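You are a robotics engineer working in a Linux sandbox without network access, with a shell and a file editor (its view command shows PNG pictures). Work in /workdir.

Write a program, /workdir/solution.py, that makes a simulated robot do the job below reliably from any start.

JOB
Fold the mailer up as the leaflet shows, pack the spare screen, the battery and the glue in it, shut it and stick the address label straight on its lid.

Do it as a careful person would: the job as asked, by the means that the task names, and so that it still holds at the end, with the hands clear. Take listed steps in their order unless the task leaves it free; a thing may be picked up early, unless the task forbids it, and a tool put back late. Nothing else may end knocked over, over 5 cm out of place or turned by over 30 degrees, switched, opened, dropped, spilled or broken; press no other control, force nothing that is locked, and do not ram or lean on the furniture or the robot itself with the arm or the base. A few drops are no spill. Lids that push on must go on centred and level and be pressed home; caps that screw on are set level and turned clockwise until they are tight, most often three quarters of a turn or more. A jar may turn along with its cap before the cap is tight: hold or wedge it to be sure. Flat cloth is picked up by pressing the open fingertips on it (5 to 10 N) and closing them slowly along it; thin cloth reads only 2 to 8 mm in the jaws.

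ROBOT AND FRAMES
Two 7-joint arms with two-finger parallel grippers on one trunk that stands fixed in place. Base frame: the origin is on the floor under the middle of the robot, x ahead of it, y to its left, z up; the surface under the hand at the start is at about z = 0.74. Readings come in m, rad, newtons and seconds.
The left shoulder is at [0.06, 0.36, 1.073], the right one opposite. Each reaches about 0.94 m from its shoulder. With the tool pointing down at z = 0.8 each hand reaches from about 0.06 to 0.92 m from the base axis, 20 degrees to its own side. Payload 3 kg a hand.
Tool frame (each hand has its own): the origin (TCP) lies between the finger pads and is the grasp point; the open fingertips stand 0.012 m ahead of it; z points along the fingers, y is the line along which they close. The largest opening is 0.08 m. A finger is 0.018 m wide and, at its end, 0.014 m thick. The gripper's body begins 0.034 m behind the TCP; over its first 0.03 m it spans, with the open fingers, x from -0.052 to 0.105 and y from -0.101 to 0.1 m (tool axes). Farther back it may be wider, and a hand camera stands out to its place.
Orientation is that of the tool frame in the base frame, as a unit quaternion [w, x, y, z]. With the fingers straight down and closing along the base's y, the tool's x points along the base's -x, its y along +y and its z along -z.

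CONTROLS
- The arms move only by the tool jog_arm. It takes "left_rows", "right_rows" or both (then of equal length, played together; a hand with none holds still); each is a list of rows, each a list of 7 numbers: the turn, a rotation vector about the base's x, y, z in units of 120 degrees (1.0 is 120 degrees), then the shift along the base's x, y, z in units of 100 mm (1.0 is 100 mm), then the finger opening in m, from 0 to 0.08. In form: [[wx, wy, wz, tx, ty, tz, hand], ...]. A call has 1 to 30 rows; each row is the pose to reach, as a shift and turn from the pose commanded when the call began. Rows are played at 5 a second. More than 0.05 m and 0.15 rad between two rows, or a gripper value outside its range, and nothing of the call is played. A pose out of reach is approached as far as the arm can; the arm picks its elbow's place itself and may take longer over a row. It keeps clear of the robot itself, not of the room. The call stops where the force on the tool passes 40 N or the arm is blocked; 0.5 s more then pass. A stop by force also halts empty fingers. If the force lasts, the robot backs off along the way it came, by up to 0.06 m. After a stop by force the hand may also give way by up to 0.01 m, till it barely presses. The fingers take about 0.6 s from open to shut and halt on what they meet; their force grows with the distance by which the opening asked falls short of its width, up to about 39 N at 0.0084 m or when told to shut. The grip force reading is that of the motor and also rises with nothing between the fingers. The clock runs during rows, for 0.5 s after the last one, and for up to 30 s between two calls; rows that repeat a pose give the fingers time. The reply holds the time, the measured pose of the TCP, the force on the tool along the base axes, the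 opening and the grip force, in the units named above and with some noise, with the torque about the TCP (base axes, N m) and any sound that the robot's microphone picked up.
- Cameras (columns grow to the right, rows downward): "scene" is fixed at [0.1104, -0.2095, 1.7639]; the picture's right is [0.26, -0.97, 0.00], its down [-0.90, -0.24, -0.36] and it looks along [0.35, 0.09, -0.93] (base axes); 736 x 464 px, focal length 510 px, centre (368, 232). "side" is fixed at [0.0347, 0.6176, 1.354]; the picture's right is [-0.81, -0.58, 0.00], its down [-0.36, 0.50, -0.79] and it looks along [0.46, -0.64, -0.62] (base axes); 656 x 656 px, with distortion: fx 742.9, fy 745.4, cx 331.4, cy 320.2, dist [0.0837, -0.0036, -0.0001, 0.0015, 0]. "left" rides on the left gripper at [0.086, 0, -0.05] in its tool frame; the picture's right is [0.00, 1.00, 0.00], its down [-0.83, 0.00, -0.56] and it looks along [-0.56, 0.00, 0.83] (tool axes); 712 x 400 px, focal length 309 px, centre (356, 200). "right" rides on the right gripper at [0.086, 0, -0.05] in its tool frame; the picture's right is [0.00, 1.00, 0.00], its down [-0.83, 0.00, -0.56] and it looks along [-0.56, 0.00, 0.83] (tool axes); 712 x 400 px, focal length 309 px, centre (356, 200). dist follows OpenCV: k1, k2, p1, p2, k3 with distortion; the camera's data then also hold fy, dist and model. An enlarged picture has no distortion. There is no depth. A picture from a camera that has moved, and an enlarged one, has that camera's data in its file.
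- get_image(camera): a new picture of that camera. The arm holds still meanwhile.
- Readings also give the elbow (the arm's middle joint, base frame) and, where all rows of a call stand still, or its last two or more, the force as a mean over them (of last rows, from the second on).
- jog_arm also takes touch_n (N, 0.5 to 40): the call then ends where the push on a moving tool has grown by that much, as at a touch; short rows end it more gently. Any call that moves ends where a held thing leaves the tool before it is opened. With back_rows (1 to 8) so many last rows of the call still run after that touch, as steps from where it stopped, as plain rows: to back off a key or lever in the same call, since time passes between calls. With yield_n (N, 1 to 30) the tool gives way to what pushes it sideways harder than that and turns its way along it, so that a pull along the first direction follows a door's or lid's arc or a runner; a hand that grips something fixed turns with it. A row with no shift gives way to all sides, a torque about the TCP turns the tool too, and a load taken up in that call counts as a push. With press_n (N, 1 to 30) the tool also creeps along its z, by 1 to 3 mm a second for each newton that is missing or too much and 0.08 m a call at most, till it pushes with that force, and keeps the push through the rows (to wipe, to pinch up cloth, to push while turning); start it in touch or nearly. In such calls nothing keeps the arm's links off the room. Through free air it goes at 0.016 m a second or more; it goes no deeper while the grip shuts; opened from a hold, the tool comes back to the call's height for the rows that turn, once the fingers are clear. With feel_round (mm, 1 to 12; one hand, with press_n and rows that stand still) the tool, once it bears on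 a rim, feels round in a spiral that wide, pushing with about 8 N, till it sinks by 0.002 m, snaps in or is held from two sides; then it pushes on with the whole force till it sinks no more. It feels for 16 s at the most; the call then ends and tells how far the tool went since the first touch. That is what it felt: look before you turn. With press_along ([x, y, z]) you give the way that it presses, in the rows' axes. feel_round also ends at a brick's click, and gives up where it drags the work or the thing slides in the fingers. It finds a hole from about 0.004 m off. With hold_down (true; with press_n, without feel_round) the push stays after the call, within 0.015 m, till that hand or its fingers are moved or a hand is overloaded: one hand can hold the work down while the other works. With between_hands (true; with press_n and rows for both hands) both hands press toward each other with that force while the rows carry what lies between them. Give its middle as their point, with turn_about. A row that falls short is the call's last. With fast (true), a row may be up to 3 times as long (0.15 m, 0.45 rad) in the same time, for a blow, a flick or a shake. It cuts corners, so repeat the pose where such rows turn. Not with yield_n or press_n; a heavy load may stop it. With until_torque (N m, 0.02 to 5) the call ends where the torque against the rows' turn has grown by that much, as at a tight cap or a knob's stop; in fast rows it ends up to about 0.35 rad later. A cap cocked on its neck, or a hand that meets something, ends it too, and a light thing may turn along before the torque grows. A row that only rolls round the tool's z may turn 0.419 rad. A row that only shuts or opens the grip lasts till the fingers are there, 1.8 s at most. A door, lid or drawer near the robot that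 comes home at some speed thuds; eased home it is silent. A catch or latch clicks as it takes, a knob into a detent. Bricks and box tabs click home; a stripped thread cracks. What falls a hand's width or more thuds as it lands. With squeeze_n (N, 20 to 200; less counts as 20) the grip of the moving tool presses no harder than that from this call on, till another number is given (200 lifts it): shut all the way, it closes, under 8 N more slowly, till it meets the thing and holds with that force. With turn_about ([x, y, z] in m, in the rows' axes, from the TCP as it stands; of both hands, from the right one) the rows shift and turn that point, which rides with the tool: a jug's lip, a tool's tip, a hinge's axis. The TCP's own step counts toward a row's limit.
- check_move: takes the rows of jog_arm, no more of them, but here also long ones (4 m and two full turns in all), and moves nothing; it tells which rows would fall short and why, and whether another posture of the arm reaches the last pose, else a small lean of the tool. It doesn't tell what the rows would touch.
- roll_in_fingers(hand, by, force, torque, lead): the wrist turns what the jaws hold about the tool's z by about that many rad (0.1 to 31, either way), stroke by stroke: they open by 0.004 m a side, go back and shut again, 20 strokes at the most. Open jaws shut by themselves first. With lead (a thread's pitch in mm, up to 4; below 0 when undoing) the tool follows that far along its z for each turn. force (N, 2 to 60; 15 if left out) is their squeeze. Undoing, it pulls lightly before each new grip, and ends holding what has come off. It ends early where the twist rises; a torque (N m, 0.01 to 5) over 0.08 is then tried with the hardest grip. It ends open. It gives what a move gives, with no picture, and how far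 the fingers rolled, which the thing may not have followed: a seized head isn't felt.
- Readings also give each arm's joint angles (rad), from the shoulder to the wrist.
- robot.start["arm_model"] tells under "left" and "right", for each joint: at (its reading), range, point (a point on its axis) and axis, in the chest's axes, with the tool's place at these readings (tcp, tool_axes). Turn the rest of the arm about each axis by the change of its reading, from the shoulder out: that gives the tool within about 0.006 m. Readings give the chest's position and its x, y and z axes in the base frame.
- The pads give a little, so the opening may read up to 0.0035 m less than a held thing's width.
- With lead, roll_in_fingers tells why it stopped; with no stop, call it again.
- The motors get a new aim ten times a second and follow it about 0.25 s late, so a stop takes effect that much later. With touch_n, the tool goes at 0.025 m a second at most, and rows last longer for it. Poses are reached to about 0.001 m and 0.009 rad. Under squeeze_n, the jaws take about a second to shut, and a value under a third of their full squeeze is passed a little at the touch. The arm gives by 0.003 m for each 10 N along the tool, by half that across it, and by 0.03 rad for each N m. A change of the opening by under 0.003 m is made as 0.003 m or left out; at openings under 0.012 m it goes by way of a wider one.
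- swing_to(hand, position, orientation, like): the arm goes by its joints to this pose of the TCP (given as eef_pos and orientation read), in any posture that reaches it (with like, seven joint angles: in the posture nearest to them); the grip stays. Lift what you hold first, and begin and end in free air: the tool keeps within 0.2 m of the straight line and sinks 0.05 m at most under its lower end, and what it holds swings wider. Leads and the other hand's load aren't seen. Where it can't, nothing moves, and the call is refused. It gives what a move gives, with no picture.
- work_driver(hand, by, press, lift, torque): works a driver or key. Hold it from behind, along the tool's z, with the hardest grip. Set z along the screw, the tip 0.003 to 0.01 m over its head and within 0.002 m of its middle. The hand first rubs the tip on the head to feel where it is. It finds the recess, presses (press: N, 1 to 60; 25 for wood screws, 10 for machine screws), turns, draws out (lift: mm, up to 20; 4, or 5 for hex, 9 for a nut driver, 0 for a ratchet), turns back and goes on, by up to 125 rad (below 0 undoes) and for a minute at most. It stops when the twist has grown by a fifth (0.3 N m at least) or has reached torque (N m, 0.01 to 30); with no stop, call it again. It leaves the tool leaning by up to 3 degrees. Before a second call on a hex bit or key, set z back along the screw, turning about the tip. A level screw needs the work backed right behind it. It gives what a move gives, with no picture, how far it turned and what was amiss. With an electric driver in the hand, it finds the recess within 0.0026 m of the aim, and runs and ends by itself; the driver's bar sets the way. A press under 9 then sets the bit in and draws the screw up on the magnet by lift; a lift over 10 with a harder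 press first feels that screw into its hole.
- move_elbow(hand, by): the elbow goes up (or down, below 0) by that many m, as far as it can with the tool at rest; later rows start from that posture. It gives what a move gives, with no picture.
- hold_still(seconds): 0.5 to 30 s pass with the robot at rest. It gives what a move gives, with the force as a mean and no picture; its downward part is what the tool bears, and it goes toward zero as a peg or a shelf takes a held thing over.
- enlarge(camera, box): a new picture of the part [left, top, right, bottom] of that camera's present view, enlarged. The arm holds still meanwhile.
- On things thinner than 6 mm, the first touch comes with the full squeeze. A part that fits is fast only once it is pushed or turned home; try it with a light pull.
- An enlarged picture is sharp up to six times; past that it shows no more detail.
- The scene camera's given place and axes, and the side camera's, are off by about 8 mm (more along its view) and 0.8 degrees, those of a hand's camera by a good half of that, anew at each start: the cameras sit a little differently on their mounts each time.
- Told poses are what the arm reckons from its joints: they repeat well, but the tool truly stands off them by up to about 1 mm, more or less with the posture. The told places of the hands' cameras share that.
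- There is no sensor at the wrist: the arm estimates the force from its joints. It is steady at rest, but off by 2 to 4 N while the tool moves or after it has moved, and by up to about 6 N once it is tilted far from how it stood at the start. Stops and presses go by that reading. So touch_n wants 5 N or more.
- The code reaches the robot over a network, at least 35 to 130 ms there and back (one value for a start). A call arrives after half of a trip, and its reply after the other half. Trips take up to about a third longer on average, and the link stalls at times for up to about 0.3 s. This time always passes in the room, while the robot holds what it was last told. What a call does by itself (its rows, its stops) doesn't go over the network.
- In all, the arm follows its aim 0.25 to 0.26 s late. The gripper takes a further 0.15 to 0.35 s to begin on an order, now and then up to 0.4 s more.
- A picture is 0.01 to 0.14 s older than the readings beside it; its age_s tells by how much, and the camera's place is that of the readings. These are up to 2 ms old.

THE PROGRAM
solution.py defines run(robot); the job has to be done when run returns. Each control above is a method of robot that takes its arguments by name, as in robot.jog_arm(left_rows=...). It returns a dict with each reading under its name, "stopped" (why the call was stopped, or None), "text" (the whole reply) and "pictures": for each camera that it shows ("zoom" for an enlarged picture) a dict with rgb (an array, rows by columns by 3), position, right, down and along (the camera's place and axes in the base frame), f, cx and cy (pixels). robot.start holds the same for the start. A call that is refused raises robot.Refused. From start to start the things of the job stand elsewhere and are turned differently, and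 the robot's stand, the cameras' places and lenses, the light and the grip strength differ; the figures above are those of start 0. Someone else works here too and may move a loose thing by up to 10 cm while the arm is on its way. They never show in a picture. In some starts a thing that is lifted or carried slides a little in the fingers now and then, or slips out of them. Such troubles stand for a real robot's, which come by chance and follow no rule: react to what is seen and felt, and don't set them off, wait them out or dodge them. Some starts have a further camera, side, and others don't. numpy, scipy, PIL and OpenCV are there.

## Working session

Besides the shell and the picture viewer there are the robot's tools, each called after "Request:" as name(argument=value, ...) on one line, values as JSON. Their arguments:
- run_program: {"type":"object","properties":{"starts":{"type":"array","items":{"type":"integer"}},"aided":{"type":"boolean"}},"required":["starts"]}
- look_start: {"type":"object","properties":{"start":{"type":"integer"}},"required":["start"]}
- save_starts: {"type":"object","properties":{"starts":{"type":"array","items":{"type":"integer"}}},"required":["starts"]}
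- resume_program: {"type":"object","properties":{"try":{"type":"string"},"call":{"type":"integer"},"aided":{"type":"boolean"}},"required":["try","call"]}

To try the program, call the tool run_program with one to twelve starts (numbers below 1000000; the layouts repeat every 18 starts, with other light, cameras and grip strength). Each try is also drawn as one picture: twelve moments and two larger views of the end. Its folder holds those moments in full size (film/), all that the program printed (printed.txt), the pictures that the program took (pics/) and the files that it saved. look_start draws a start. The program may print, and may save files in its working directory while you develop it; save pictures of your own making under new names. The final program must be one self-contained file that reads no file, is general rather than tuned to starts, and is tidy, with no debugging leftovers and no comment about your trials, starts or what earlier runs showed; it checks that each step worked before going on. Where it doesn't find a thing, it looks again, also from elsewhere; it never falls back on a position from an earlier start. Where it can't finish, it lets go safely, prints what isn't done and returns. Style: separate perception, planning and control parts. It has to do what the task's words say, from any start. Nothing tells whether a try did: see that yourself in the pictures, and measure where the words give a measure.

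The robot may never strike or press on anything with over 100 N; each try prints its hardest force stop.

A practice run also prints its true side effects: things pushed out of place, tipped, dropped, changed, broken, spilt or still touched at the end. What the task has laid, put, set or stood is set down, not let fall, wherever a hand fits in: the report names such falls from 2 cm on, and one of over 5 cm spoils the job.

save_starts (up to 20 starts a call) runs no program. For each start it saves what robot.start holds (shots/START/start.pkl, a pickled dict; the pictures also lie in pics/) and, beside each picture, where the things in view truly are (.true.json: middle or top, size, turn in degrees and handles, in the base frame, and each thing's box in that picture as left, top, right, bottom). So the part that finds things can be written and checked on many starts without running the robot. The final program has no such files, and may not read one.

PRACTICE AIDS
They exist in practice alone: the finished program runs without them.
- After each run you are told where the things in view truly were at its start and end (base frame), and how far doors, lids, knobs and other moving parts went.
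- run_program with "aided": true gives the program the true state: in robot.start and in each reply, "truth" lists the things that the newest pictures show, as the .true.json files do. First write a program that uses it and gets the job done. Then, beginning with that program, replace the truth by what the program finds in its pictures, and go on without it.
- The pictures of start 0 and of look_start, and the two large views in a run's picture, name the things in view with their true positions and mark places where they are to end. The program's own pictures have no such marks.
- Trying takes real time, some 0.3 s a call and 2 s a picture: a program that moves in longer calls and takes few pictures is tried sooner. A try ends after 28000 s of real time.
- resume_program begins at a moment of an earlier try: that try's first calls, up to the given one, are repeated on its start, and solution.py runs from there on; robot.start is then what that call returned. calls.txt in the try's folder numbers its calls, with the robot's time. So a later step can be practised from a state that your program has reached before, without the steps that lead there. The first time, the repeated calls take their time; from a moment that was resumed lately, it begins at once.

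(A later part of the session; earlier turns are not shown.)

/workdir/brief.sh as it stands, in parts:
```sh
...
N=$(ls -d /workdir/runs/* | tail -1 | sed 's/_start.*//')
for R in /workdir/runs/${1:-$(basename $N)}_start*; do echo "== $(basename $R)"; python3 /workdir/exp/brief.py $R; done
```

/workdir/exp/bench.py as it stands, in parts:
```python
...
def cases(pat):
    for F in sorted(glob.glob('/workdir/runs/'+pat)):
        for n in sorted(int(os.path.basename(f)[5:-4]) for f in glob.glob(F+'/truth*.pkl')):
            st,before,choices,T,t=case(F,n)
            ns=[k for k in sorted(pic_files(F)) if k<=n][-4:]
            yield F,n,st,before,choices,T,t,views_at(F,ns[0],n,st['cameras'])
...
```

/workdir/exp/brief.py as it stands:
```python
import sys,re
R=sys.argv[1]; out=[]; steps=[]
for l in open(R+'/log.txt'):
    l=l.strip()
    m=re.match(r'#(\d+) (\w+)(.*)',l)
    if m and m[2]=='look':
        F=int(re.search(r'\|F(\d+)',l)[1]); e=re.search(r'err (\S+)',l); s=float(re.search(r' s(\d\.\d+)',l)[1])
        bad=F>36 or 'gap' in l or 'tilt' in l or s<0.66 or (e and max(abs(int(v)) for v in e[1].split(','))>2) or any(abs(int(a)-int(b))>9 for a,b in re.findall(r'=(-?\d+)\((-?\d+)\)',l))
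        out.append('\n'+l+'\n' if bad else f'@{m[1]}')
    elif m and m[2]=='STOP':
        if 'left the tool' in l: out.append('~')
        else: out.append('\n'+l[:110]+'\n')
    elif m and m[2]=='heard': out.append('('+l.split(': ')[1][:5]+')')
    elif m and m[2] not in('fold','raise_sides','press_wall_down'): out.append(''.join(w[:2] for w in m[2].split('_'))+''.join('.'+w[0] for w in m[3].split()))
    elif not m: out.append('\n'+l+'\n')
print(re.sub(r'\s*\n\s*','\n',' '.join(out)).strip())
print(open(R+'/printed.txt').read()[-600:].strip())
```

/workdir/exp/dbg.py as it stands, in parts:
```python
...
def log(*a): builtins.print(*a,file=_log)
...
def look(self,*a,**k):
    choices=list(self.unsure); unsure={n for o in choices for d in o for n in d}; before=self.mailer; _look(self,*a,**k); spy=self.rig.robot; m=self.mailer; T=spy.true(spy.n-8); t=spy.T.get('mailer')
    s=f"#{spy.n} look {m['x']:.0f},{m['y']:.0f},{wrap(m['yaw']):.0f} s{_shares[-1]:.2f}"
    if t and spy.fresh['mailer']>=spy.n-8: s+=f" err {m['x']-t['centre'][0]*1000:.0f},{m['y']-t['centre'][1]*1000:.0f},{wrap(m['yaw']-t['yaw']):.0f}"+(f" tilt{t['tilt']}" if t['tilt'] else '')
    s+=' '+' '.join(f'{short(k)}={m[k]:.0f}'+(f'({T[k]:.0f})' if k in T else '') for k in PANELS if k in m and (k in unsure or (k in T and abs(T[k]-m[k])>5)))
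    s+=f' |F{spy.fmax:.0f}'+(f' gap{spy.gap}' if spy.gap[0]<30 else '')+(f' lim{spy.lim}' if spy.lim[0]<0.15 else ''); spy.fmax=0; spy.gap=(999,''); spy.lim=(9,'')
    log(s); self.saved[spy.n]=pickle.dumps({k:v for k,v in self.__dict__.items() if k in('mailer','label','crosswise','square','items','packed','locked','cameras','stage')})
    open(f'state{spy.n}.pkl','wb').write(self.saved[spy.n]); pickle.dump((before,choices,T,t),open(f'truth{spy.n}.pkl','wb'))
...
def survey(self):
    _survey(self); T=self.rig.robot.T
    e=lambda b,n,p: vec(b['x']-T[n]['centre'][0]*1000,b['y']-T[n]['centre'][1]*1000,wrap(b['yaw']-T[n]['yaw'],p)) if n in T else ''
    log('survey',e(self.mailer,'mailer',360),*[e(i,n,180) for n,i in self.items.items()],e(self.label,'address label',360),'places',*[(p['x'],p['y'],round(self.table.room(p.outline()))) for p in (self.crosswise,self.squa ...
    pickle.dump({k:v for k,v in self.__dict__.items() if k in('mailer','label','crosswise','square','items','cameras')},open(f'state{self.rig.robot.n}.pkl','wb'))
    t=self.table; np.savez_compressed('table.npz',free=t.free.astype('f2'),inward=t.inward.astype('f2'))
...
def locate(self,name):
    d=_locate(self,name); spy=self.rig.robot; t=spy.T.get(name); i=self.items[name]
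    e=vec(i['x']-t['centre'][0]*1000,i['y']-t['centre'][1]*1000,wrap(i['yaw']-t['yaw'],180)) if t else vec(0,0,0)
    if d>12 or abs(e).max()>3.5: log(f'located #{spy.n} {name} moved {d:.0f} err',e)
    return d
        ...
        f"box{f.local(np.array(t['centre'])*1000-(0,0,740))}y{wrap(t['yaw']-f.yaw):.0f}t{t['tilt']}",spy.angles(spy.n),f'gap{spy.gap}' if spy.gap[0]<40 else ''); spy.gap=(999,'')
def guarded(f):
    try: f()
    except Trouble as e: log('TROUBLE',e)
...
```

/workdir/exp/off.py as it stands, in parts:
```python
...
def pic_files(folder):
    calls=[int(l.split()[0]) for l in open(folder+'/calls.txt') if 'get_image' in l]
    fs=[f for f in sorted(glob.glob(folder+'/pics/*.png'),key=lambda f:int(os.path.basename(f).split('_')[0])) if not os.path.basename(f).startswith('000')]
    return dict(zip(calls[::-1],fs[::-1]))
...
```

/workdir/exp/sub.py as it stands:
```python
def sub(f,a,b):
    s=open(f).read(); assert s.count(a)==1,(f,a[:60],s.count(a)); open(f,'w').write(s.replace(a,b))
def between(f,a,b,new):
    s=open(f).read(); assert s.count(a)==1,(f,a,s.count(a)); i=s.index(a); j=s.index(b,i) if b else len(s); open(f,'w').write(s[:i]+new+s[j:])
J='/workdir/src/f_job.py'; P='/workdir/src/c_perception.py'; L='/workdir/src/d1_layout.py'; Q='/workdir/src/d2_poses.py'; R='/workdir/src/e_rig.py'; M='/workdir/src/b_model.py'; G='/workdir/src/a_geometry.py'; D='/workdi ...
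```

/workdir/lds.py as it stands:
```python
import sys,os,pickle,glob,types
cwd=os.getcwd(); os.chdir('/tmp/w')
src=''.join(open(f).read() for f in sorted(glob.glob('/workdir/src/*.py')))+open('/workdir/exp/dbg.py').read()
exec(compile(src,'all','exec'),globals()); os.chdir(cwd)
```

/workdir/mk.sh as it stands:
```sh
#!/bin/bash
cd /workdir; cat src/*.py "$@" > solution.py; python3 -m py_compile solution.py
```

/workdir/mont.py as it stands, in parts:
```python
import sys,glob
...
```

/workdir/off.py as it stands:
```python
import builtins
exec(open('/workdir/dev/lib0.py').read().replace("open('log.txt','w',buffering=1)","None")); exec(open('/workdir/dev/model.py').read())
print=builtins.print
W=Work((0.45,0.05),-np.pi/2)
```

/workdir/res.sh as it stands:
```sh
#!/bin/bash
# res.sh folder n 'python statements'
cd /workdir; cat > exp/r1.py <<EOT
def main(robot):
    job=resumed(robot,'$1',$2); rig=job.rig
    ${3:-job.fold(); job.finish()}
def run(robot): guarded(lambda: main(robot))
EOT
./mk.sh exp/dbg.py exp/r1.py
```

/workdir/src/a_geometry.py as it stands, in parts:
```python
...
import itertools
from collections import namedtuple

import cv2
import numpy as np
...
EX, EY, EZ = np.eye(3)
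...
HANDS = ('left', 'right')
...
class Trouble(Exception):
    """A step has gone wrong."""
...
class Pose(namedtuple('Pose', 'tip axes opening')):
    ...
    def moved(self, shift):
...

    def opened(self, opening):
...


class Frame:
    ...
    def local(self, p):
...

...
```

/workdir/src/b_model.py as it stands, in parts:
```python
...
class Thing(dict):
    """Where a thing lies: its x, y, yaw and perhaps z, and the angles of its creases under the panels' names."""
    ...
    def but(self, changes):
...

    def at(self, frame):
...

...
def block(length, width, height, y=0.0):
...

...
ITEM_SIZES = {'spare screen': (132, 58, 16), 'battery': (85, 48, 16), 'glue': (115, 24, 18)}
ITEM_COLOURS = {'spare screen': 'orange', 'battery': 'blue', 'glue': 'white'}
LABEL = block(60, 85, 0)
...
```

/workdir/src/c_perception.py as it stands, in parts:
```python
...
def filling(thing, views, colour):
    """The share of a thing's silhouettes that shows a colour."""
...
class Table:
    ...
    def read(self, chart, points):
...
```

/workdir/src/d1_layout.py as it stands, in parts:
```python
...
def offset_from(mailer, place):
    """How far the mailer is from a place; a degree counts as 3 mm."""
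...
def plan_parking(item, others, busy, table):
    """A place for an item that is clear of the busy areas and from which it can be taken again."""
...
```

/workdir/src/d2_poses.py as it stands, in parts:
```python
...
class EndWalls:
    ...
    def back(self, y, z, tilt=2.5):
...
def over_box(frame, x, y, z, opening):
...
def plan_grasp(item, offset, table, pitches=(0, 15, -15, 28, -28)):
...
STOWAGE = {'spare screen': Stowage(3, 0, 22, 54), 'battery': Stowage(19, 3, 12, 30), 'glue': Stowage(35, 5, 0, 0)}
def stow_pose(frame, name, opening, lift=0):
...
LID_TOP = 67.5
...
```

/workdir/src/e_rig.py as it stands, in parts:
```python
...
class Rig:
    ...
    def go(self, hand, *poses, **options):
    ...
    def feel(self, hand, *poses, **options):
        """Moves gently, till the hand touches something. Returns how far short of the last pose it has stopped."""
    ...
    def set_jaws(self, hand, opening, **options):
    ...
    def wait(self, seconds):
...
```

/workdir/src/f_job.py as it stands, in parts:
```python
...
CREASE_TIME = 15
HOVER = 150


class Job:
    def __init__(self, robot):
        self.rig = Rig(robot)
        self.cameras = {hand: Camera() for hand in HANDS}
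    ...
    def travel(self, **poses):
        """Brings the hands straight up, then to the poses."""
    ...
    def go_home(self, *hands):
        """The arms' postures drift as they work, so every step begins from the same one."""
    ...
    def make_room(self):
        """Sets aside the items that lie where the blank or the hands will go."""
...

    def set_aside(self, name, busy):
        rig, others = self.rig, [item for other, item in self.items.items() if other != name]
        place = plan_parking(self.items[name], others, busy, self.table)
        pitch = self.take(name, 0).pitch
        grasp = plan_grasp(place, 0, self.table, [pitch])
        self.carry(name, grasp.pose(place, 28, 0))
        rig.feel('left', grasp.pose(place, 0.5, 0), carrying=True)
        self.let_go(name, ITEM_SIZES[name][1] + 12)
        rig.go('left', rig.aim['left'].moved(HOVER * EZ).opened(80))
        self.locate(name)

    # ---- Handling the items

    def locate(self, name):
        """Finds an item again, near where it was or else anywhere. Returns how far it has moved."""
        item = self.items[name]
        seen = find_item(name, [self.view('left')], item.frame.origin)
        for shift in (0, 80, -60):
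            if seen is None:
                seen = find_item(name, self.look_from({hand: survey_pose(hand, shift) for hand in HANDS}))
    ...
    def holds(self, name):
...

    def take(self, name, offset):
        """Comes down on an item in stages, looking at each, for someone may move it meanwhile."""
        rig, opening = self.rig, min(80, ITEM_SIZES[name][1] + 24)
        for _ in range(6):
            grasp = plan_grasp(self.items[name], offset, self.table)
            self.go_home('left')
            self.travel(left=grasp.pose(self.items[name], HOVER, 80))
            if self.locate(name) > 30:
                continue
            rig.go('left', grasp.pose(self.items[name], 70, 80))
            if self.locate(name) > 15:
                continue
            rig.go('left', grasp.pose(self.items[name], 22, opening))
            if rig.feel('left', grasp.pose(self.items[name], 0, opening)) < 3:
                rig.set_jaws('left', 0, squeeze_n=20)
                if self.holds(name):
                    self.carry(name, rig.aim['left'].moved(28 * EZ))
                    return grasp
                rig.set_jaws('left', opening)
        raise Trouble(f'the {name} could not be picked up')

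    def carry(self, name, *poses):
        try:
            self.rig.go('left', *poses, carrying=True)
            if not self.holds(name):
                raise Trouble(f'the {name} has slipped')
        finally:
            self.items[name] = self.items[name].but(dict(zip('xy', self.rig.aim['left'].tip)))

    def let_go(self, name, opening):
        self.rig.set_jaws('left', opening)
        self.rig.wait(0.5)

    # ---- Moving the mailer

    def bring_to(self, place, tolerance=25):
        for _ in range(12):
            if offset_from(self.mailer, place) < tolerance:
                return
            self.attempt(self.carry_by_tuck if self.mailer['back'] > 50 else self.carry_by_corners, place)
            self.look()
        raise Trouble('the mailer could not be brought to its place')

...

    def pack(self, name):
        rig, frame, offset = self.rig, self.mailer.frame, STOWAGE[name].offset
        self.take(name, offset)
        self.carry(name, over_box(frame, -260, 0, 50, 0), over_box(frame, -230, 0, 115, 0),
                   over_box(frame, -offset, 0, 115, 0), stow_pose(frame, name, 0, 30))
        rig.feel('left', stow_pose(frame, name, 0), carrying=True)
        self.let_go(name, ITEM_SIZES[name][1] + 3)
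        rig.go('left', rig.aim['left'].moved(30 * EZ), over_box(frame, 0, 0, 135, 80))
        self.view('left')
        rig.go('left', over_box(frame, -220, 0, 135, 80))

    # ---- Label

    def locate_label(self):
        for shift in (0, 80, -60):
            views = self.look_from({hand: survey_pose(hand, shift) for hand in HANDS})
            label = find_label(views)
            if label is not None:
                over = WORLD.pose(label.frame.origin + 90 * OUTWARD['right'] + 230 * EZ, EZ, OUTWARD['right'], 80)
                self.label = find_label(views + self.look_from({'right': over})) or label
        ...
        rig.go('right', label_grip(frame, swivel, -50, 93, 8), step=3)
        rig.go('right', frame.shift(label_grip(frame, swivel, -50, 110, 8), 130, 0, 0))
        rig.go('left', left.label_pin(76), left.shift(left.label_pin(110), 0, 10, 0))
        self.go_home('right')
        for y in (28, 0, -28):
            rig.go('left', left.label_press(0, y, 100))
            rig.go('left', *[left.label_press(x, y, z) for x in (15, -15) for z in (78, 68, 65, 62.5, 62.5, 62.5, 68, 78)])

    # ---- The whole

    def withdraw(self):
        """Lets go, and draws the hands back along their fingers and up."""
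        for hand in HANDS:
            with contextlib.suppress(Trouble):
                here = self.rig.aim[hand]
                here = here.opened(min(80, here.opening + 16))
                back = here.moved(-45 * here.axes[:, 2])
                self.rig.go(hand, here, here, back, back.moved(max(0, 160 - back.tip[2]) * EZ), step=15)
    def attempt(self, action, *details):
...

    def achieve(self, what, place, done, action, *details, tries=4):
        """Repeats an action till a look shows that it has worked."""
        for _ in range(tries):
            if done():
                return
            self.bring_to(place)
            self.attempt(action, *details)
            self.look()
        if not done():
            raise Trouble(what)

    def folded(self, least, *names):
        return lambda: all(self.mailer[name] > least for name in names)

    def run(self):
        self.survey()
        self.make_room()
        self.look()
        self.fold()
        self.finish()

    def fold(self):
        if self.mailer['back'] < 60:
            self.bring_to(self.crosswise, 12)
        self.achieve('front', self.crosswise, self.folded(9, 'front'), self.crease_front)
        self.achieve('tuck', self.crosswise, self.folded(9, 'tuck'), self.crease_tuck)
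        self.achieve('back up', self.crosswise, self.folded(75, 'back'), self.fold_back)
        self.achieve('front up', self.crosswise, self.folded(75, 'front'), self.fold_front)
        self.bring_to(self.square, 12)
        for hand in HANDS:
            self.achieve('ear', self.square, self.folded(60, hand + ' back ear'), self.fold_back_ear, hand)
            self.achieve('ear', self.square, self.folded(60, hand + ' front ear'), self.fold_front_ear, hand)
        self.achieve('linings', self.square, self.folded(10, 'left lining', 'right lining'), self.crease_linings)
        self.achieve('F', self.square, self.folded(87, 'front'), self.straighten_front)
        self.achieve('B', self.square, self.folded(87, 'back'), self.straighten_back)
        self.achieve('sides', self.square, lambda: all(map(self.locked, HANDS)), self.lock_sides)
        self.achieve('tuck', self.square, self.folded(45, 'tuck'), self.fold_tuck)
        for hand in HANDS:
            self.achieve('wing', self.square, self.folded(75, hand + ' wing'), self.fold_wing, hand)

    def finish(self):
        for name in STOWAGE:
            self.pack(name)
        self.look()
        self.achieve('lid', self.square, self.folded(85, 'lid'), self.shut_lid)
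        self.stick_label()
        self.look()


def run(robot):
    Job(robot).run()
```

View /tmp/m.png

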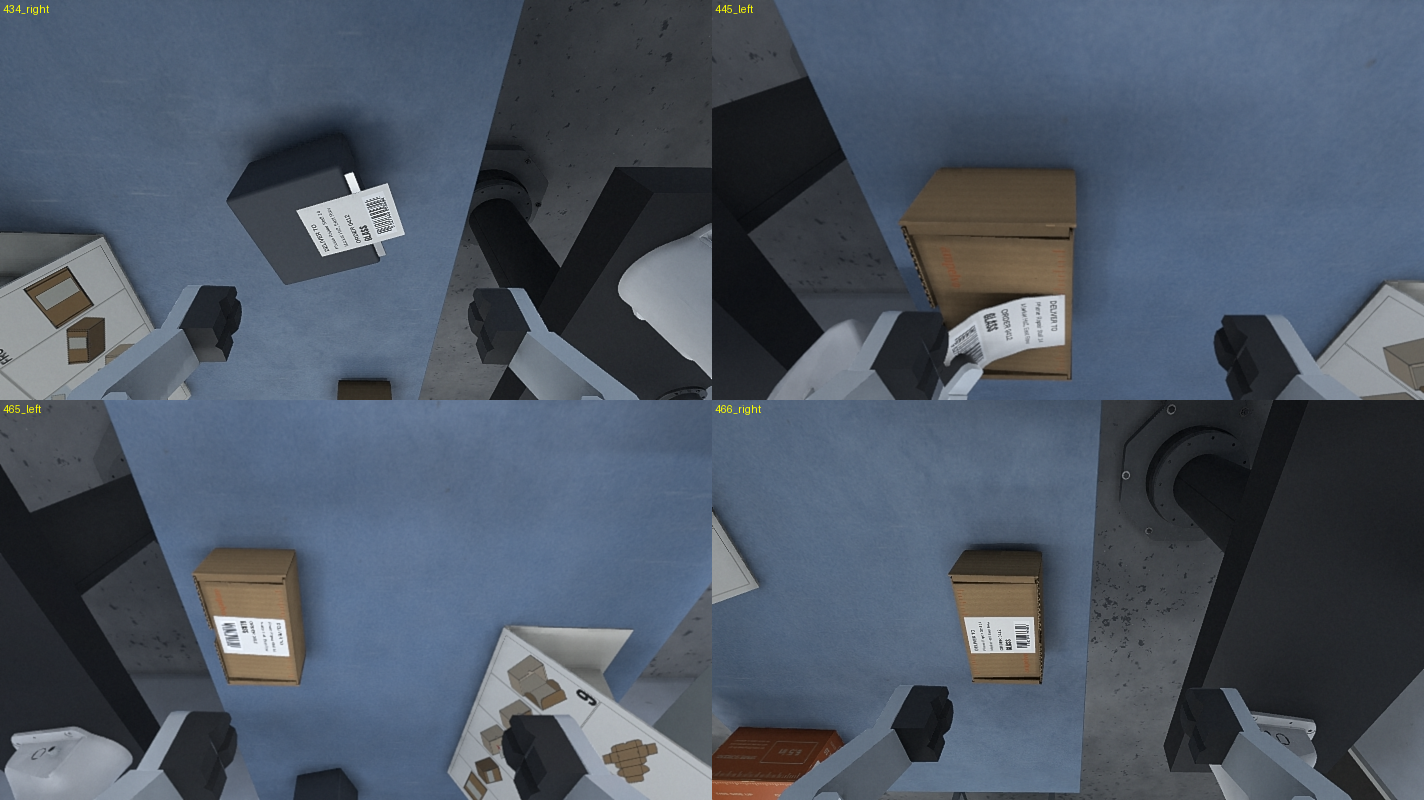

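```bash
cd /workdir; cat > /tmp/t.py <<'E'
__name__='x'
exec(open('/workdir/exp/bench.py').read())
for pat in ('120*','121_start1'):
  for F,n,st,before,choices,T,t,V in cases(pat):
    m=st['mailer']
    if m['tuck']>45: print(n,[ (name,round(filling(Thing(block(*ITEM_SIZES[name]),dict(z=STOWAGE[name].floor)).at(m.frame),V,ITEM_COLOURS[name]),2)) for name in STOWAGE])
E
python3 /tmp/t.py; python3 mont.py /tmp/m.png 2 712 $(python3 - <<'E'
exec(open('/workdir/exp/off.py').read())
f=pic_files('/workdir/runs/121_start1'); print(*[f[k] for k in sorted(f) if 350<k<=360][-4:])
E
)
```

```text
251 [('spare screen', np.float64(0.0)), ('battery', np.float64(0.0)), ('glue', np.float64(0.0))]
264 [('spare screen', np.float64(0.0)), ('battery', np.float64(0.0)), ('glue', np.float64(0.0))]
277 [('spare screen', np.float64(0.0)), ('battery', np.float64(0.0)), ('glue', np.float64(0.0))]
319 [('spare screen', np.float64(0.12)), ('battery', np.float64(0.14)), ('glue', np.float64(0.65))]
333 [('spare screen', np.float64(0.01)), ('battery', np.float64(0.0)), ('glue', np.float64(0.0))]
353 [('spare screen', np.float64(0.01)), ('battery', np.float64(0.0)), ('glue', np.float64(0.44))]
282 [('spare screen', np.float64(0.0)), ('battery', np.float64(0.0)), ('glue', np.float64(0.0))]
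295 [('spare screen', np.float64(0.0)), ('battery', np.float64(0.0)), ('glue', np.float64(0.0))]
309 [('spare screen', np.float64(0.0)), ('battery', np.float64(0.0)), ('glue', np.float64(0.0))]
360 [('spare screen', np.float64(0.12)), ('battery', np.float64(0.11)), ('glue', np.float64(0.62))]
376 [('spare screen', np.float64(0.01)), ('battery', np.float64(0.0)), ('glue', np.float64(0.0))]
```

View /tmp/m.png

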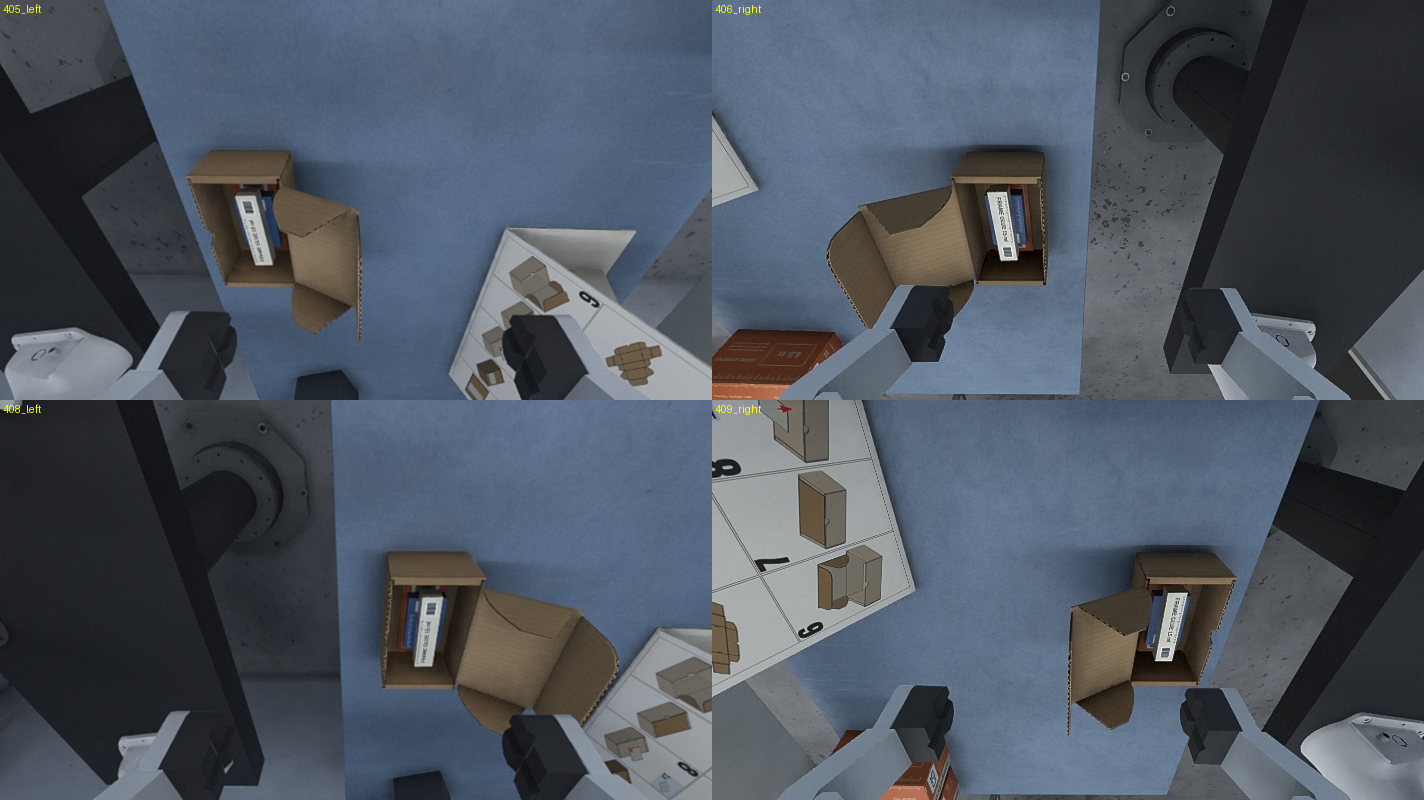

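```bash
cd /workdir; python3 - <<'E'
exec(open('exp/sub.py').read())
between(J,'    def set_aside','    # ---- Handling the items','''    def set_aside(self, name, busy):
        others = [item for other, item in self.items.items() if other != name]
        place = plan_parking(self.items[name], others, busy, self.table)
        with self.holding(name, 0) as grasp:
            self.set_down(name, place, plan_grasp(place, 0, self.table, [grasp.pitch]))
        self.locate(name)

''')
between(J,'    def take(self','    # ---- Moving the mailer','''    def take(self, name, offset):
        """Comes down on an item in stages, looking at each, for someone may move it meanwhile."""
        rig, opening = self.rig, min(80, ITEM_SIZES[name][1] + 24)
        for _ in range(6):
            grasp = plan_grasp(self.items[name], offset, self.table)
            self.go_home('left')
            self.travel(left=grasp.pose(self.items[name], HOVER, 80))
            if self.locate(name) > 30:
                continue
            rig.go('left', grasp.pose(self.items[name], 70, 80))
            if self.locate(name) > 15:
                continue
            rig.go('left', grasp.pose(self.items[name], 22, opening))
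            if rig.feel('left', grasp.pose(self.items[name], 0, opening)) < 3:
                rig.set_jaws('left', 0, squeeze_n=20)
                if self.holds(name):
                    return grasp
                rig.set_jaws('left', opening)
        raise Trouble(f'the {name} could not be picked up')

    @contextlib.contextmanager
    def holding(self, name, offset):
        """Picks an item up. If something goes wrong while it is still in the hand, it is put back."""
        grasp = self.take(name, offset)
        place, way = self.items[name], []
        try:
            self.carry(name, grasp.pose(place, 28, 0))
            yield grasp
        except Trouble:
            if self.holds(name) and self.rig.aim['left'].opening < ITEM_SIZES[name][1]:
                height = max(115, self.rig.aim['left'].tip[2])
                self.carry(name, *[pose.moved(EZ * (height - pose.tip[2])).opened(0)
                                   for pose in (self.rig.aim['left'], grasp.pose(place, 0, 0))])
                self.set_down(name, place, grasp)
            raise

    def carry(self, name, *poses):
        try:
            self.rig.go('left', *poses, carrying=True)
            if not self.holds(name):
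                raise Trouble(f'the {name} has slipped')
        finally:
            self.items[name] = self.items[name].but(dict(zip('xy', self.rig.aim['left'].tip)))

    def set_down(self, name, place, grasp):
        self.carry(name, grasp.pose(place, 28, 0))
        self.rig.feel('left', grasp.pose(place, 0.5, 0), carrying=True)
        self.items[name] = place
        self.let_go(ITEM_SIZES[name][1] + 12)
        self.rig.go('left', grasp.pose(place, HOVER, 80))

    def let_go(self, opening):
        self.rig.set_jaws('left', opening)
        self.rig.wait(0.5)
        self.rig.go('left', self.rig.aim['left'].moved(30 * EZ))

''')
sub(J,"place, way = self.items[name], []","place = self.items[name]")
between(J,'    def pack(self','    # ---- Label','''    def pack(self, name):
        frame, offset = self.mailer.frame, STOWAGE[name].offset
        with self.holding(name, offset):
            self.carry(name, over_box(frame, -260, 0, 50, 0), over_box(frame, -230, 0, 115, 0),
                       over_box(frame, -offset, 0, 115, 0), stow_pose(frame, name, 0, 45))
            if self.rig.feel('left', stow_pose(frame, name, 0), carrying=True) > 16:
                raise Trouble(f'the {name} does not go into the mailer')
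            self.let_go(ITEM_SIZES[name][1] + 3)
        self.rig.go('left', over_box(frame, -offset, 0, 135, 80), over_box(frame, -220, 0, 135, 80))

    def packed(self, name):
        inside = Thing(block(*ITEM_SIZES[name]), dict(z=STOWAGE[name].floor)).at(self.mailer.frame)
        return filling(inside, self.views, ITEM_COLOURS[name]) > 0.2

''')
sub(J,'''    # ---- The whole
''','''    def labelled(self):
        return find_laid_label(LABEL, self.mailer.frame, LID_TOP, self.views) is not None

    # ---- The whole
''')
between(J,'    def achieve(self',None,'''    def folded(self, least, *names):
        return lambda: all(self.mailer[name] > least for name in names)

    def steps(self):
        """The job, in the order of the leaflet."""
        crosswise, square = self.crosswise, self.square
        steps = [Step('crease the front wall', crosswise, self.folded(9, 'front'), self.crease_front),
                 Step('crease the tuck flap', crosswise, self.folded(9, 'tuck'), self.crease_tuck),
                 Step('stand the back wall up', crosswise, self.folded(75, 'back'), self.fold_back),
                 Step('stand the front wall up', crosswise, self.folded(75, 'front'), self.fold_front)]
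        for hand, (wall, fold) in itertools.product(HANDS, (('back', self.fold_back_ear), ('front', self.fold_front_ear))):
            ear = f'{hand} {wall} ear'
            steps.append(Step(f'turn the {ear} in', square, self.folded(60, ear), partial(fold, hand)))
        steps += [Step('crease the inner walls', square, self.folded(10, 'left lining', 'right lining'), self.crease_linings),
                  Step('set the front wall upright', square, self.folded(87, 'front'), self.straighten_front),
                  Step('set the back wall upright', square, self.folded(87, 'back'), self.straighten_back),
                  Step('lock the side walls', square, lambda: all(map(self.locked, HANDS)), self.lock_sides),
                  Step('fold the tuck flap', square, self.folded(45, 'tuck'), self.fold_tuck)]
        steps += [Step(f'fold the {hand} wing', square, self.folded(75, hand + ' wing'), partial(self.fold_wing, hand))
                  for hand in HANDS]
        steps += [Step(f'pack the {name}', square, partial(self.packed, name), partial(self.pack, name)) for name in STOWAGE]
        return steps + [Step('shut the lid', square, self.folded(82, 'lid'), self.shut_lid),
                        Step('stick the label on', None, self.labelled, self.stick_label)]

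    def achieve(self, step):
        """Repeats a step till a look shows that it has worked."""
        for _ in range(TRIES):
            if step.done():
                return
            if step.place is not None:
                self.bring_to(step.place)
            self.attempt(step.action)
            self.look()
        if not step.done():
            raise Trouble(f'{TRIES} tries to {step.name} have failed')

    def run(self):
        """Returns the names of the steps that are not done."""
        pending = None
        try:
            self.survey()
            pending = self.steps()
            self.make_room()
            self.look()
            while pending:
                self.achieve(pending[0])
                pending.pop(0)
        except Trouble as trouble:
            print('Giving up, as', trouble)
            self.withdraw()
        return ['the whole job'] if pending is None else [step.name for step in pending]


def run(robot):
    undone = Job(robot).run()
    print('Not done: ' + ', '.join(undone) if undone else 'The mailer is folded, packed, shut and labelled.')
''')
sub(J,'''HOVER = 150
''','''HOVER = 150
TRIES = 4

# place is where the mailer has to be for the step; done judges by the last look.
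Step = namedtuple('Step', 'name place done action')
''')
sub(J,'''    def bring_to(self, place, tolerance=25):
        for _ in range(12):
            if offset_from(self.mailer, place) < tolerance:
                return
''','''    def bring_to(self, place):
        """Leaves the mailer where it is if that is near enough; else brings it well within that."""
        for tolerance in [25] + [12] * 6 + [25] * 5:
            if offset_from(self.mailer, place) < tolerance:
                return
''')
sub(G,"from collections import namedtuple\n","from collections import namedtuple\nfrom functools import partial\n")
sub(D,"    log(s); self.saved","    if m['tuck']>45 and m['lid']<0 and m['left wing']>60: s+=' in '+','.join('%.2f'%filling(Thing(block(*ITEM_SIZES[n]),dict(z=STOWAGE[n].floor)).at(m.frame),self.views,ITEM_COLOURS[n]) for n in STOWAGE)\n    log(s); self.saved")
sub(D,"in('mailer','label','crosswise','square','items','packed','locked','cameras','stage')","in('mailer','label','crosswise','square','items','cameras')")
sub(D,"def guarded(f):",'''def go_on(job,first):
    S=job.steps(); job.look()
    for s in S[[i for i,s in enumerate(S) if first in s.name][0]:]: job.achieve(s)
    log('ALL DONE')
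_fl=find_laid_label
def find_laid_label(parts,frame,*a):
    r=_fl(parts,frame,*a)
    if r: log('laid',np.round(frame.local(r.frame.origin)[:2]),round(r['yaw']-frame.yaw,1))
    return r
def guarded(f):''')
sub('exp/brief.py',"bad=F>36 or","bad=F>36 or ' in ' in l or")
E
sed -i 's/job.fold(); job.finish()/go_on(job,"crease the front")/' res.sh; ./mk.sh exp/dbg.py; python3 -c "exec(open('lds.py').read())"
```

```text
(no output)
```

Request:
run_program(starts=[13,8,9], aided=true)

```text
start 13: the program ran to its end; ended at 1375 s after 731 calls; force stops 10, the hardest at 40 N; side effects: none; picture: runs/131_start13/film.png
truly, at the start (base frame, m): mailer middle [0.496, 0.03, 0.741], turned 63.0 degrees; spare screen middle [0.421, 0.281, 0.748], turned -41.0 degrees; mailer inside top [0.493, 0.032, 0.743], turned 63.0 degrees; battery middle [0.619, 0.418, 0.748], turned -108.0 degrees; glue middle [0.695, 0.252, 0.749], turned -63.0 degrees; address label middle [0.508, -0.359, 0.815], turned -72.0 degrees; mailer left front ear middle [0.518, -0.101, 0.741], turned to -0.0 degrees (shut 90.0, open 0.0); mailer left wall top middle [0.424, -0.109, 0.741], turned to -0.0 degrees (shut 90.0, open 0.0); mailer left outer wall middle [0.441, -0.077, 0.741], turned to -0.0 degrees (shut 90.0, open 0.0); mailer left inner wall middle [0.408, -0.14, 0.741], turned to -0.0 degrees (shut 90.0, open 0.0); mailer front wall middle [0.568, -0.007, 0.741], turned to 0.0 degrees (shut 90.0, open 0.0); mailer left back ear middle [0.376, -0.028, 0.741], turned to 0.0 degrees (shut 90.0, open 0.0); label feeder middle [0.547, -0.347, 0.777], turned -72.0 degrees; mailer back wall middle [0.424, 0.068, 0.741], turned to -0.0 degrees (shut 90.0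, open 0.0); mailer right inner wall middle [0.584, 0.201, 0.741], turned to -0.0 degrees (shut 90.0, open 0.0); mailer left lid wing middle [0.307, 0.015, 0.741], turned to 0.0 degrees (shut 90.0, open 0.0)
truly, at the end (base frame, m): mailer middle [0.412, -0.139, 0.741], turned -90.0 degrees; spare screen middle [0.442, 0.5, 0.748], turned 0.0 degrees; mailer inside top [0.416, -0.139, 0.743], turned -90.0 degrees; battery middle [0.619, 0.418, 0.748], turned -108.0 degrees; glue middle [0.74, 0.339, 0.749], turned -90.0 degrees; address label middle [0.508, -0.359, 0.815], turned -72.0 degrees; mailer tuck flap middle [0.495, -0.138, 0.926], turned to 12.7 degrees (shut 90.0, open 0.0); mailer right lid wing middle [0.485, -0.239, 0.851], turned to -0.0 degrees (shut 90.0, open 0.0); mailer lid middle [0.485, -0.138, 0.851], turned to 0.4 degrees (shut 90.0, open 0.0); mailer right back ear middle [0.447, -0.224, 0.776], turned to 88.4 degrees (shut 90.0, open 0.0); mailer right front ear middle [0.382, -0.223, 0.774], turned to 90.9 degrees (shut 90.0, open 0.0); mailer left lid wing middle [0.484, -0.038, 0.851], turned to 0.1 degrees (shut 90.0, open 0.0); label feeder middle [0.547, -0.347, 0.777], turned -72.0 degrees; mailer back wall middle [0.468, -0.138, 0.773], turned to 77.5 degrees (shut 90.0, open 0.0); mailer right outer wall middle [0.413, -0.26, 0.742], turned to 0.1 degrees (shut 90.0, open 0.0); mailer front wall middle [0.36, -0.139, 0.774], turned to 84.5 degrees (shut 90.0, open 0.0)
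truly, parts that move: mailer left front ear turns from 90 (shut) to 0 (open) degrees: -0 at the start, -56.6 to 149.7 on the way, 88.3 at the end; mailer left wall top turns from 90 (shut) to 0 (open) degrees: -0 at the start, -2.7 to 3.7 on the way, 1.5 at the end; mailer left outer wall turns from 90 (shut) to 0 (open) degrees: -0 at the start, -0.2 to 29 on the way, 7.5 at the end; mailer left inner wall turns from 90 (shut) to 0 (open) degrees: -0 at the start, -0.3 to 9.9 on the way, 7.5 at the end; mailer front wall turns from 90 (shut) to 0 (open) degrees: 0 at the start, 0 to 150.6 on the way, 84.5 at the end; mailer left back ear turns from 90 (shut) to 0 (open) degrees: 0 at the start, -41.6 to 150 on the way, 88.1 at the end; mailer back wall turns from 90 (shut) to 0 (open) degrees: -0 at the start, -0.6 to 151.5 on the way, 77.5 at the end; mailer right inner wall turns from 90 (shut) to 0 (open) degrees: -0 at the start, -0.5 to 26.3 on the way, 6.2 at the end
Drawing back, as a move was cut short: stopped in row 6 (right hand): the force on the tool changed by as much as was asked; the commanded pose now lies on the row's line, as far along as the tool got
Drawing back, as a move was cut short: stopped in row 4 (left hand): the force on the tool passed its limit at 40 N (the readings are from after the stop); the commanded pose is now the measured one
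Drawing back, as a move was cut short: stopped in row 4 (left hand): the force on the tool passed its limit at 40 N (the readings are from after the stop); the commanded pose is now the measured one
Drawing back, as a move was cut short: stopped in row 8 (right hand): the force on the tool changed by as much as was asked; the commanded pose now lies on the row's line, as far along as the tool got
Drawing back, as a move was cut short: stopped in row 4 (left hand): the force on the tool passed its limit at 40 N (the readings are from after the stop); the commanded pose is now the measured one
Drawing back, as a move was cut short: stopped in row 4 (right hand): the force on the tool passed its limit at 40 N (the readings are from after the stop); the commanded pose is now the measured one
Drawing back, as a move was cut short: stopped in row 4 (right hand): the force on the tool passed its limit at 40 N (the readings are from after the stop); the commanded pose is now the measured one
Drawing back, as a move was cut short: stopped in row 8 (right hand): the force on the tool changed by as much as was asked; the commanded pose now lies on the row's line, as far along as the tool got
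Drawing back, as a move was cut short: stopped in row 4 (right hand): the force on the tool passed its limit at 40 N (the readings are from after the stop); the commanded pose is now the measured one
Drawing back, as a move was cut short: stopped in row 2 (left hand): the force on the tool passed its limit at 40 N (the readings are from after the stop); the commanded pose is now the measured one
Giving up, as 4 tries to lock the side walls have failed
Not done: lock the side walls, fold the tuck flap, fold the left wing, fold the right wing, pack the spare screen, pack the battery, pack the glue, shut the lid, stick the label on

start 8: the program ran to its end; ended at 1253 s after 690 calls; force stops 3, the hardest at 40 N; side effects: none; picture: runs/131_start8/film.png
truly, at the start (base frame, m): mailer middle [0.467, -0.15, 0.741], turned -29.0 degrees; spare screen middle [0.279, 0.196, 0.748], turned 94.0 degrees; mailer inside top [0.469, -0.147, 0.743], turned -29.0 degrees; battery middle [0.417, 0.206, 0.748], turned 31.0 degrees; glue middle [0.527, 0.197, 0.749], turned -110.0 degrees; address label middle [0.402, -0.449, 0.815], turned -104.0 degrees; mailer right front ear middle [0.522, -0.271, 0.741], turned to -0.0 degrees (shut 90.0, open 0.0); mailer front wall middle [0.428, -0.222, 0.741], turned to 0.0 degrees (shut 90.0, open 0.0); mailer right outer wall middle [0.573, -0.208, 0.741], turned to -0.0 degrees (shut 90.0, open 0.0); mailer tuck flap middle [0.58, 0.058, 0.741], turned to -0.0 degrees (shut 90.0, open 0.0); sealed ampelvo carton middle [0.817, 0.335, 0.791], turned -92.0 degrees; mailer right wall top middle [0.604, -0.225, 0.741], turned to -0.0 degrees (shut 90.0, open 0.0); mailer right inner wall middle [0.635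, -0.242, 0.741], turned to -0.0 degrees (shut 90.0, open 0.0); mailer right back ear middle [0.598, -0.131, 0.741], turned to 0.0 degrees (shut 90.0, open 0.0); mailer back wall middle [0.506, -0.079, 0.741], turned to -0.0 degrees (shut 90.0, open 0.0); label feeder middle [0.442, -0.459, 0.777], turned -104.0 degrees
truly, at the end (base frame, m): mailer middle [0.399, 0.023, 0.741], turned -81.0 degrees; spare screen middle [0.64, 0.238, 0.748], turned 90.0 degrees; mailer inside top [0.403, 0.024, 0.743], turned -81.0 degrees; battery middle [0.543, 0.42, 0.748], turned 180.0 degrees; glue middle [0.402, 0.5, 0.749], turned -1.0 degrees; address label middle [0.402, -0.449, 0.815], turned -104.0 degrees; mailer left lid wing middle [0.447, 0.133, 0.852], turned to -0.2 degrees (shut 90.0, open 0.0); mailer tuck flap middle [0.468, 0.035, 0.928], turned to 10.4 degrees (shut 90.0, open 0.0); mailer right lid wing middle [0.48, -0.065, 0.852], turned to 0.0 degrees (shut 90.0, open 0.0); mailer lid middle [0.463, 0.034, 0.853], turned to 1.2 degrees (shut 90.0, open 0.0); mailer left back ear middle [0.417, 0.113, 0.775], turned to 89.2 degrees (shut 90.0, open 0.0); mailer right inner wall middle [0.43, -0.164, 0.753], turned to 21.5 degrees (shut 90.0, open 0.0); mailer left inner wall middle [0.367, 0.212, 0.745], turned to 7.2 degrees (shut 90.0, open 0.0); label feeder middle [0.442, -0.459, 0.777], turned -104.0 degrees; mailer left front ear middle [0.357, 0.104, 0.773], turned to 86.8 degrees (shut 90.0, open 0.0); mailer left wall top middle [0.373, 0.178, 0.742], turned to -0.9 degrees (shut 90.0, open 0.0)
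truly, parts that move: mailer right front ear turns from 90 (shut) to 0 (open) degrees: -0 at the start, -45.7 to 154.2 on the way, 81.7 at the end; mailer front wall turns from 90 (shut) to 0 (open) degrees: 0 at the start, 0 to 150.9 on the way, 88.5 at the end; mailer right outer wall turns from 90 (shut) to 0 (open) degrees: -0 at the start, -1.4 to 2.9 on the way, 0 at the end; mailer tuck flap turns from 90 (shut) to 0 (open) degrees: -0 at the start, -0.9 to 33.7 on the way, 10.4 at the end; mailer right wall top turns from 90 (shut) to 0 (open) degrees: -0 at the start, -5.3 to 11.7 on the way, 0.6 at the end; mailer right inner wall turns from 90 (shut) to 0 (open) degrees: -0 at the start, -0 to 58.1 on the way, 21.5 at the end; mailer right back ear turns from 90 (shut) to 0 (open) degrees: 0 at the start, -39 to 148.7 on the way, 86.6 at the end; mailer back wall turns from 90 (shut) to 0 (open) degrees: -0 at the start, -0.3 to 150.8 on the way, 81 at the end
Drawing back, as a move was cut short: stopped in row 5 (right hand): the force on the tool changed by as much as was asked; the commanded pose now lies on the row's line, as far along as the tool got
Drawing back, as a move was cut short: stopped in row 4 (left hand): the force on the tool passed its limit at 40 N (the readings are from after the stop); the commanded pose is now the measured one
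Drawing back, as a move was cut short: stopped in row 4 (right hand): the force on the tool passed its limit at 40 N (the readings are from after the stop); the commanded pose is now the measured one
Drawing back, as a move was cut short: stopped in row 4 (left hand): the force on the tool passed its limit at 40 N (the readings are from after the stop); the commanded pose is now the measured one
Drawing back, as a move was cut short: out of reach
Giving up, as 4 tries to lock the side walls have failed
Not done: lock the side walls, fold the tuck flap, fold the left wing, fold the right wing, pack the spare screen, pack the battery, pack the glue, shut the lid, stick the label on

start 9: the program ran to its end; ended at 1516 s after 797 calls; force stops 4, the hardest at 40 N; side effects: none; picture: runs/131_start9/film.png
truly, at the start (base frame, m): mailer middle [0.473, -0.015, 0.741], turned 127.0 degrees; spare screen middle [0.601, 0.174, 0.748], turned -12.0 degrees; mailer inside top [0.47, -0.018, 0.743], turned 127.0 degrees; battery middle [0.47, 0.315, 0.748], turned 137.0 degrees; glue middle [0.648, 0.372, 0.749], turned -92.0 degrees; address label middle [0.606, -0.382, 0.815], turned -84.0 degrees; mailer left outer wall middle [0.547, -0.112, 0.741], turned to -0.0 degrees (shut 90.0, open 0.0); mailer left wall top middle [0.569, -0.14, 0.741], turned to -0.0 degrees (shut 90.0, open 0.0); mailer left back ear middle [0.474, -0.149, 0.741], turned to 0.0 degrees (shut 90.0, open 0.0); mailer left inner wall middle [0.59, -0.168, 0.741], turned to -0.0 degrees (shut 90.0, open 0.0); mailer left front ear middle [0.601, -0.051, 0.741], turned to -0.0 degrees (shut 90.0, open 0.0); mailer back wall middle [0.408, -0.065, 0.741], turned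 to -0.0 degrees (shut 90.0, open 0.0); mailer front wall middle [0.538, 0.034, 0.741], turned to 0.0 degrees (shut 90.0, open 0.0); mailer left lid wing middle [0.407, -0.193, 0.741], turned to 0.0 degrees (shut 90.0, open 0.0); mailer lid middle [0.345, -0.113, 0.741], turned to -0.0 degrees (shut 90.0, open 0.0); mailer right back ear middle [0.345, 0.021, 0.741], turned to 0.0 degrees (shut 90.0, open 0.0)
truly, at the end (base frame, m): mailer middle [0.446, 0.025, 0.741], turned -74.0 degrees; spare screen middle [0.761, 0.34, 0.748], turned 0.0 degrees; mailer inside top [0.449, 0.026, 0.743], turned -74.0 degrees; battery middle [0.4, 0.518, 0.748], turned 90.0 degrees; glue middle [0.641, 0.58, 0.749], turned 0.0 degrees; address label middle [0.606, -0.382, 0.815], turned -84.0 degrees; mailer left lid wing middle [0.483, 0.14, 0.852], turned to -0.9 degrees (shut 90.0, open 0.0); mailer tuck flap middle [0.509, 0.043, 0.928], turned to 18.5 degrees (shut 90.0, open 0.0); mailer lid middle [0.51, 0.043, 0.852], turned to 5.3 degrees (shut 90.0, open 0.0); mailer right lid wing middle [0.537, -0.054, 0.852], turned to 0.2 degrees (shut 90.0, open 0.0); mailer left back ear middle [0.455, 0.119, 0.776], turned to 82.9 degrees (shut 90.0, open 0.0); mailer left inner wall middle [0.393, 0.209, 0.745], turned to 7.4 degrees (shut 90.0, open 0.0); mailer right inner wall middle [0.497, -0.157, 0.754], turned to 21.7 degrees (shut 90.0, open 0.0); mailer left front ear middle [0.393, 0.099, 0.774], turned to 89.4 degrees (shut 90.0, open 0.0); mailer left wall top middle [0.403, 0.176, 0.742], turned to -1.0 degrees (shut 90.0, open 0.0); mailer right front ear middle [0.44, -0.069, 0.774], turned to 79.3 degrees (shut 90.0, open 0.0)
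truly, parts that move: mailer left outer wall turns from 90 (shut) to 0 (open) degrees: -0 at the start, -0.5 to 3.5 on the way, 0.1 at the end; mailer left wall top turns from 90 (shut) to 0 (open) degrees: -0 at the start, -3.5 to 14 on the way, -1 at the end; mailer left back ear turns from 90 (shut) to 0 (open) degrees: 0 at the start, -41.8 to 150.6 on the way, 82.9 at the end; mailer left inner wall turns from 90 (shut) to 0 (open) degrees: -0 at the start, -0 to 28.9 on the way, 7.4 at the end; mailer left front ear turns from 90 (shut) to 0 (open) degrees: -0 at the start, -56.5 to 151.6 on the way, 89.4 at the end; mailer back wall turns from 90 (shut) to 0 (open) degrees: -0 at the start, -0.5 to 151.5 on the way, 78.5 at the end; mailer front wall turns from 90 (shut) to 0 (open) degrees: 0 at the start, 0 to 149.3 on the way, 85.1 at the end; mailer left lid wing turns from 90 (shut) to 0 (open) degrees: 0 at the start, -1 to 0.1 on the way, -0.9 at the end
Drawing back, as a move was cut short: stopped in row 4 (left hand): the force on the tool passed its limit at 40 N (the readings are from after the stop); the commanded pose is now the measured one
Drawing back, as a move was cut short: stopped in row 4 (left hand): the force on the tool passed its limit at 40 N (the readings are from after the stop); the commanded pose is now the measured one
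Drawing back, as a move was cut short: stopped in row 7 (right hand): the force on the tool changed by as much as was asked; the commanded pose now lies on the row's line, as far along as the tool got
Drawing back, as a move was cut short: stopped in row 7 (right hand): the force on the tool changed by as much as was asked; the commanded pose now lies on the row's line, as far along as the tool got
Drawing back, as a move was cut short: stopped in row 7 (right hand): the force on the tool changed by as much as was asked; the commanded pose now lies on the row's line, as far along as the tool got
Drawing back, as a move was cut short: stopped in row 4 (left hand): the force on the tool passed its limit at 40 N (the readings are from after the stop); the commanded pose is now the measured one
Drawing back, as a move was cut short: stopped in row 4 (left hand): the force on the tool passed its limit at 40 N (the readings are from after the stop); the commanded pose is now the measured one
Giving up, as 4 tries to lock the side walls have failed
Not done: lock the side walls, fold the tuck flap, fold the left wing, fold the right wing, pack the spare screen, pack the battery, pack the glue, shut the lid, stick the label on
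```

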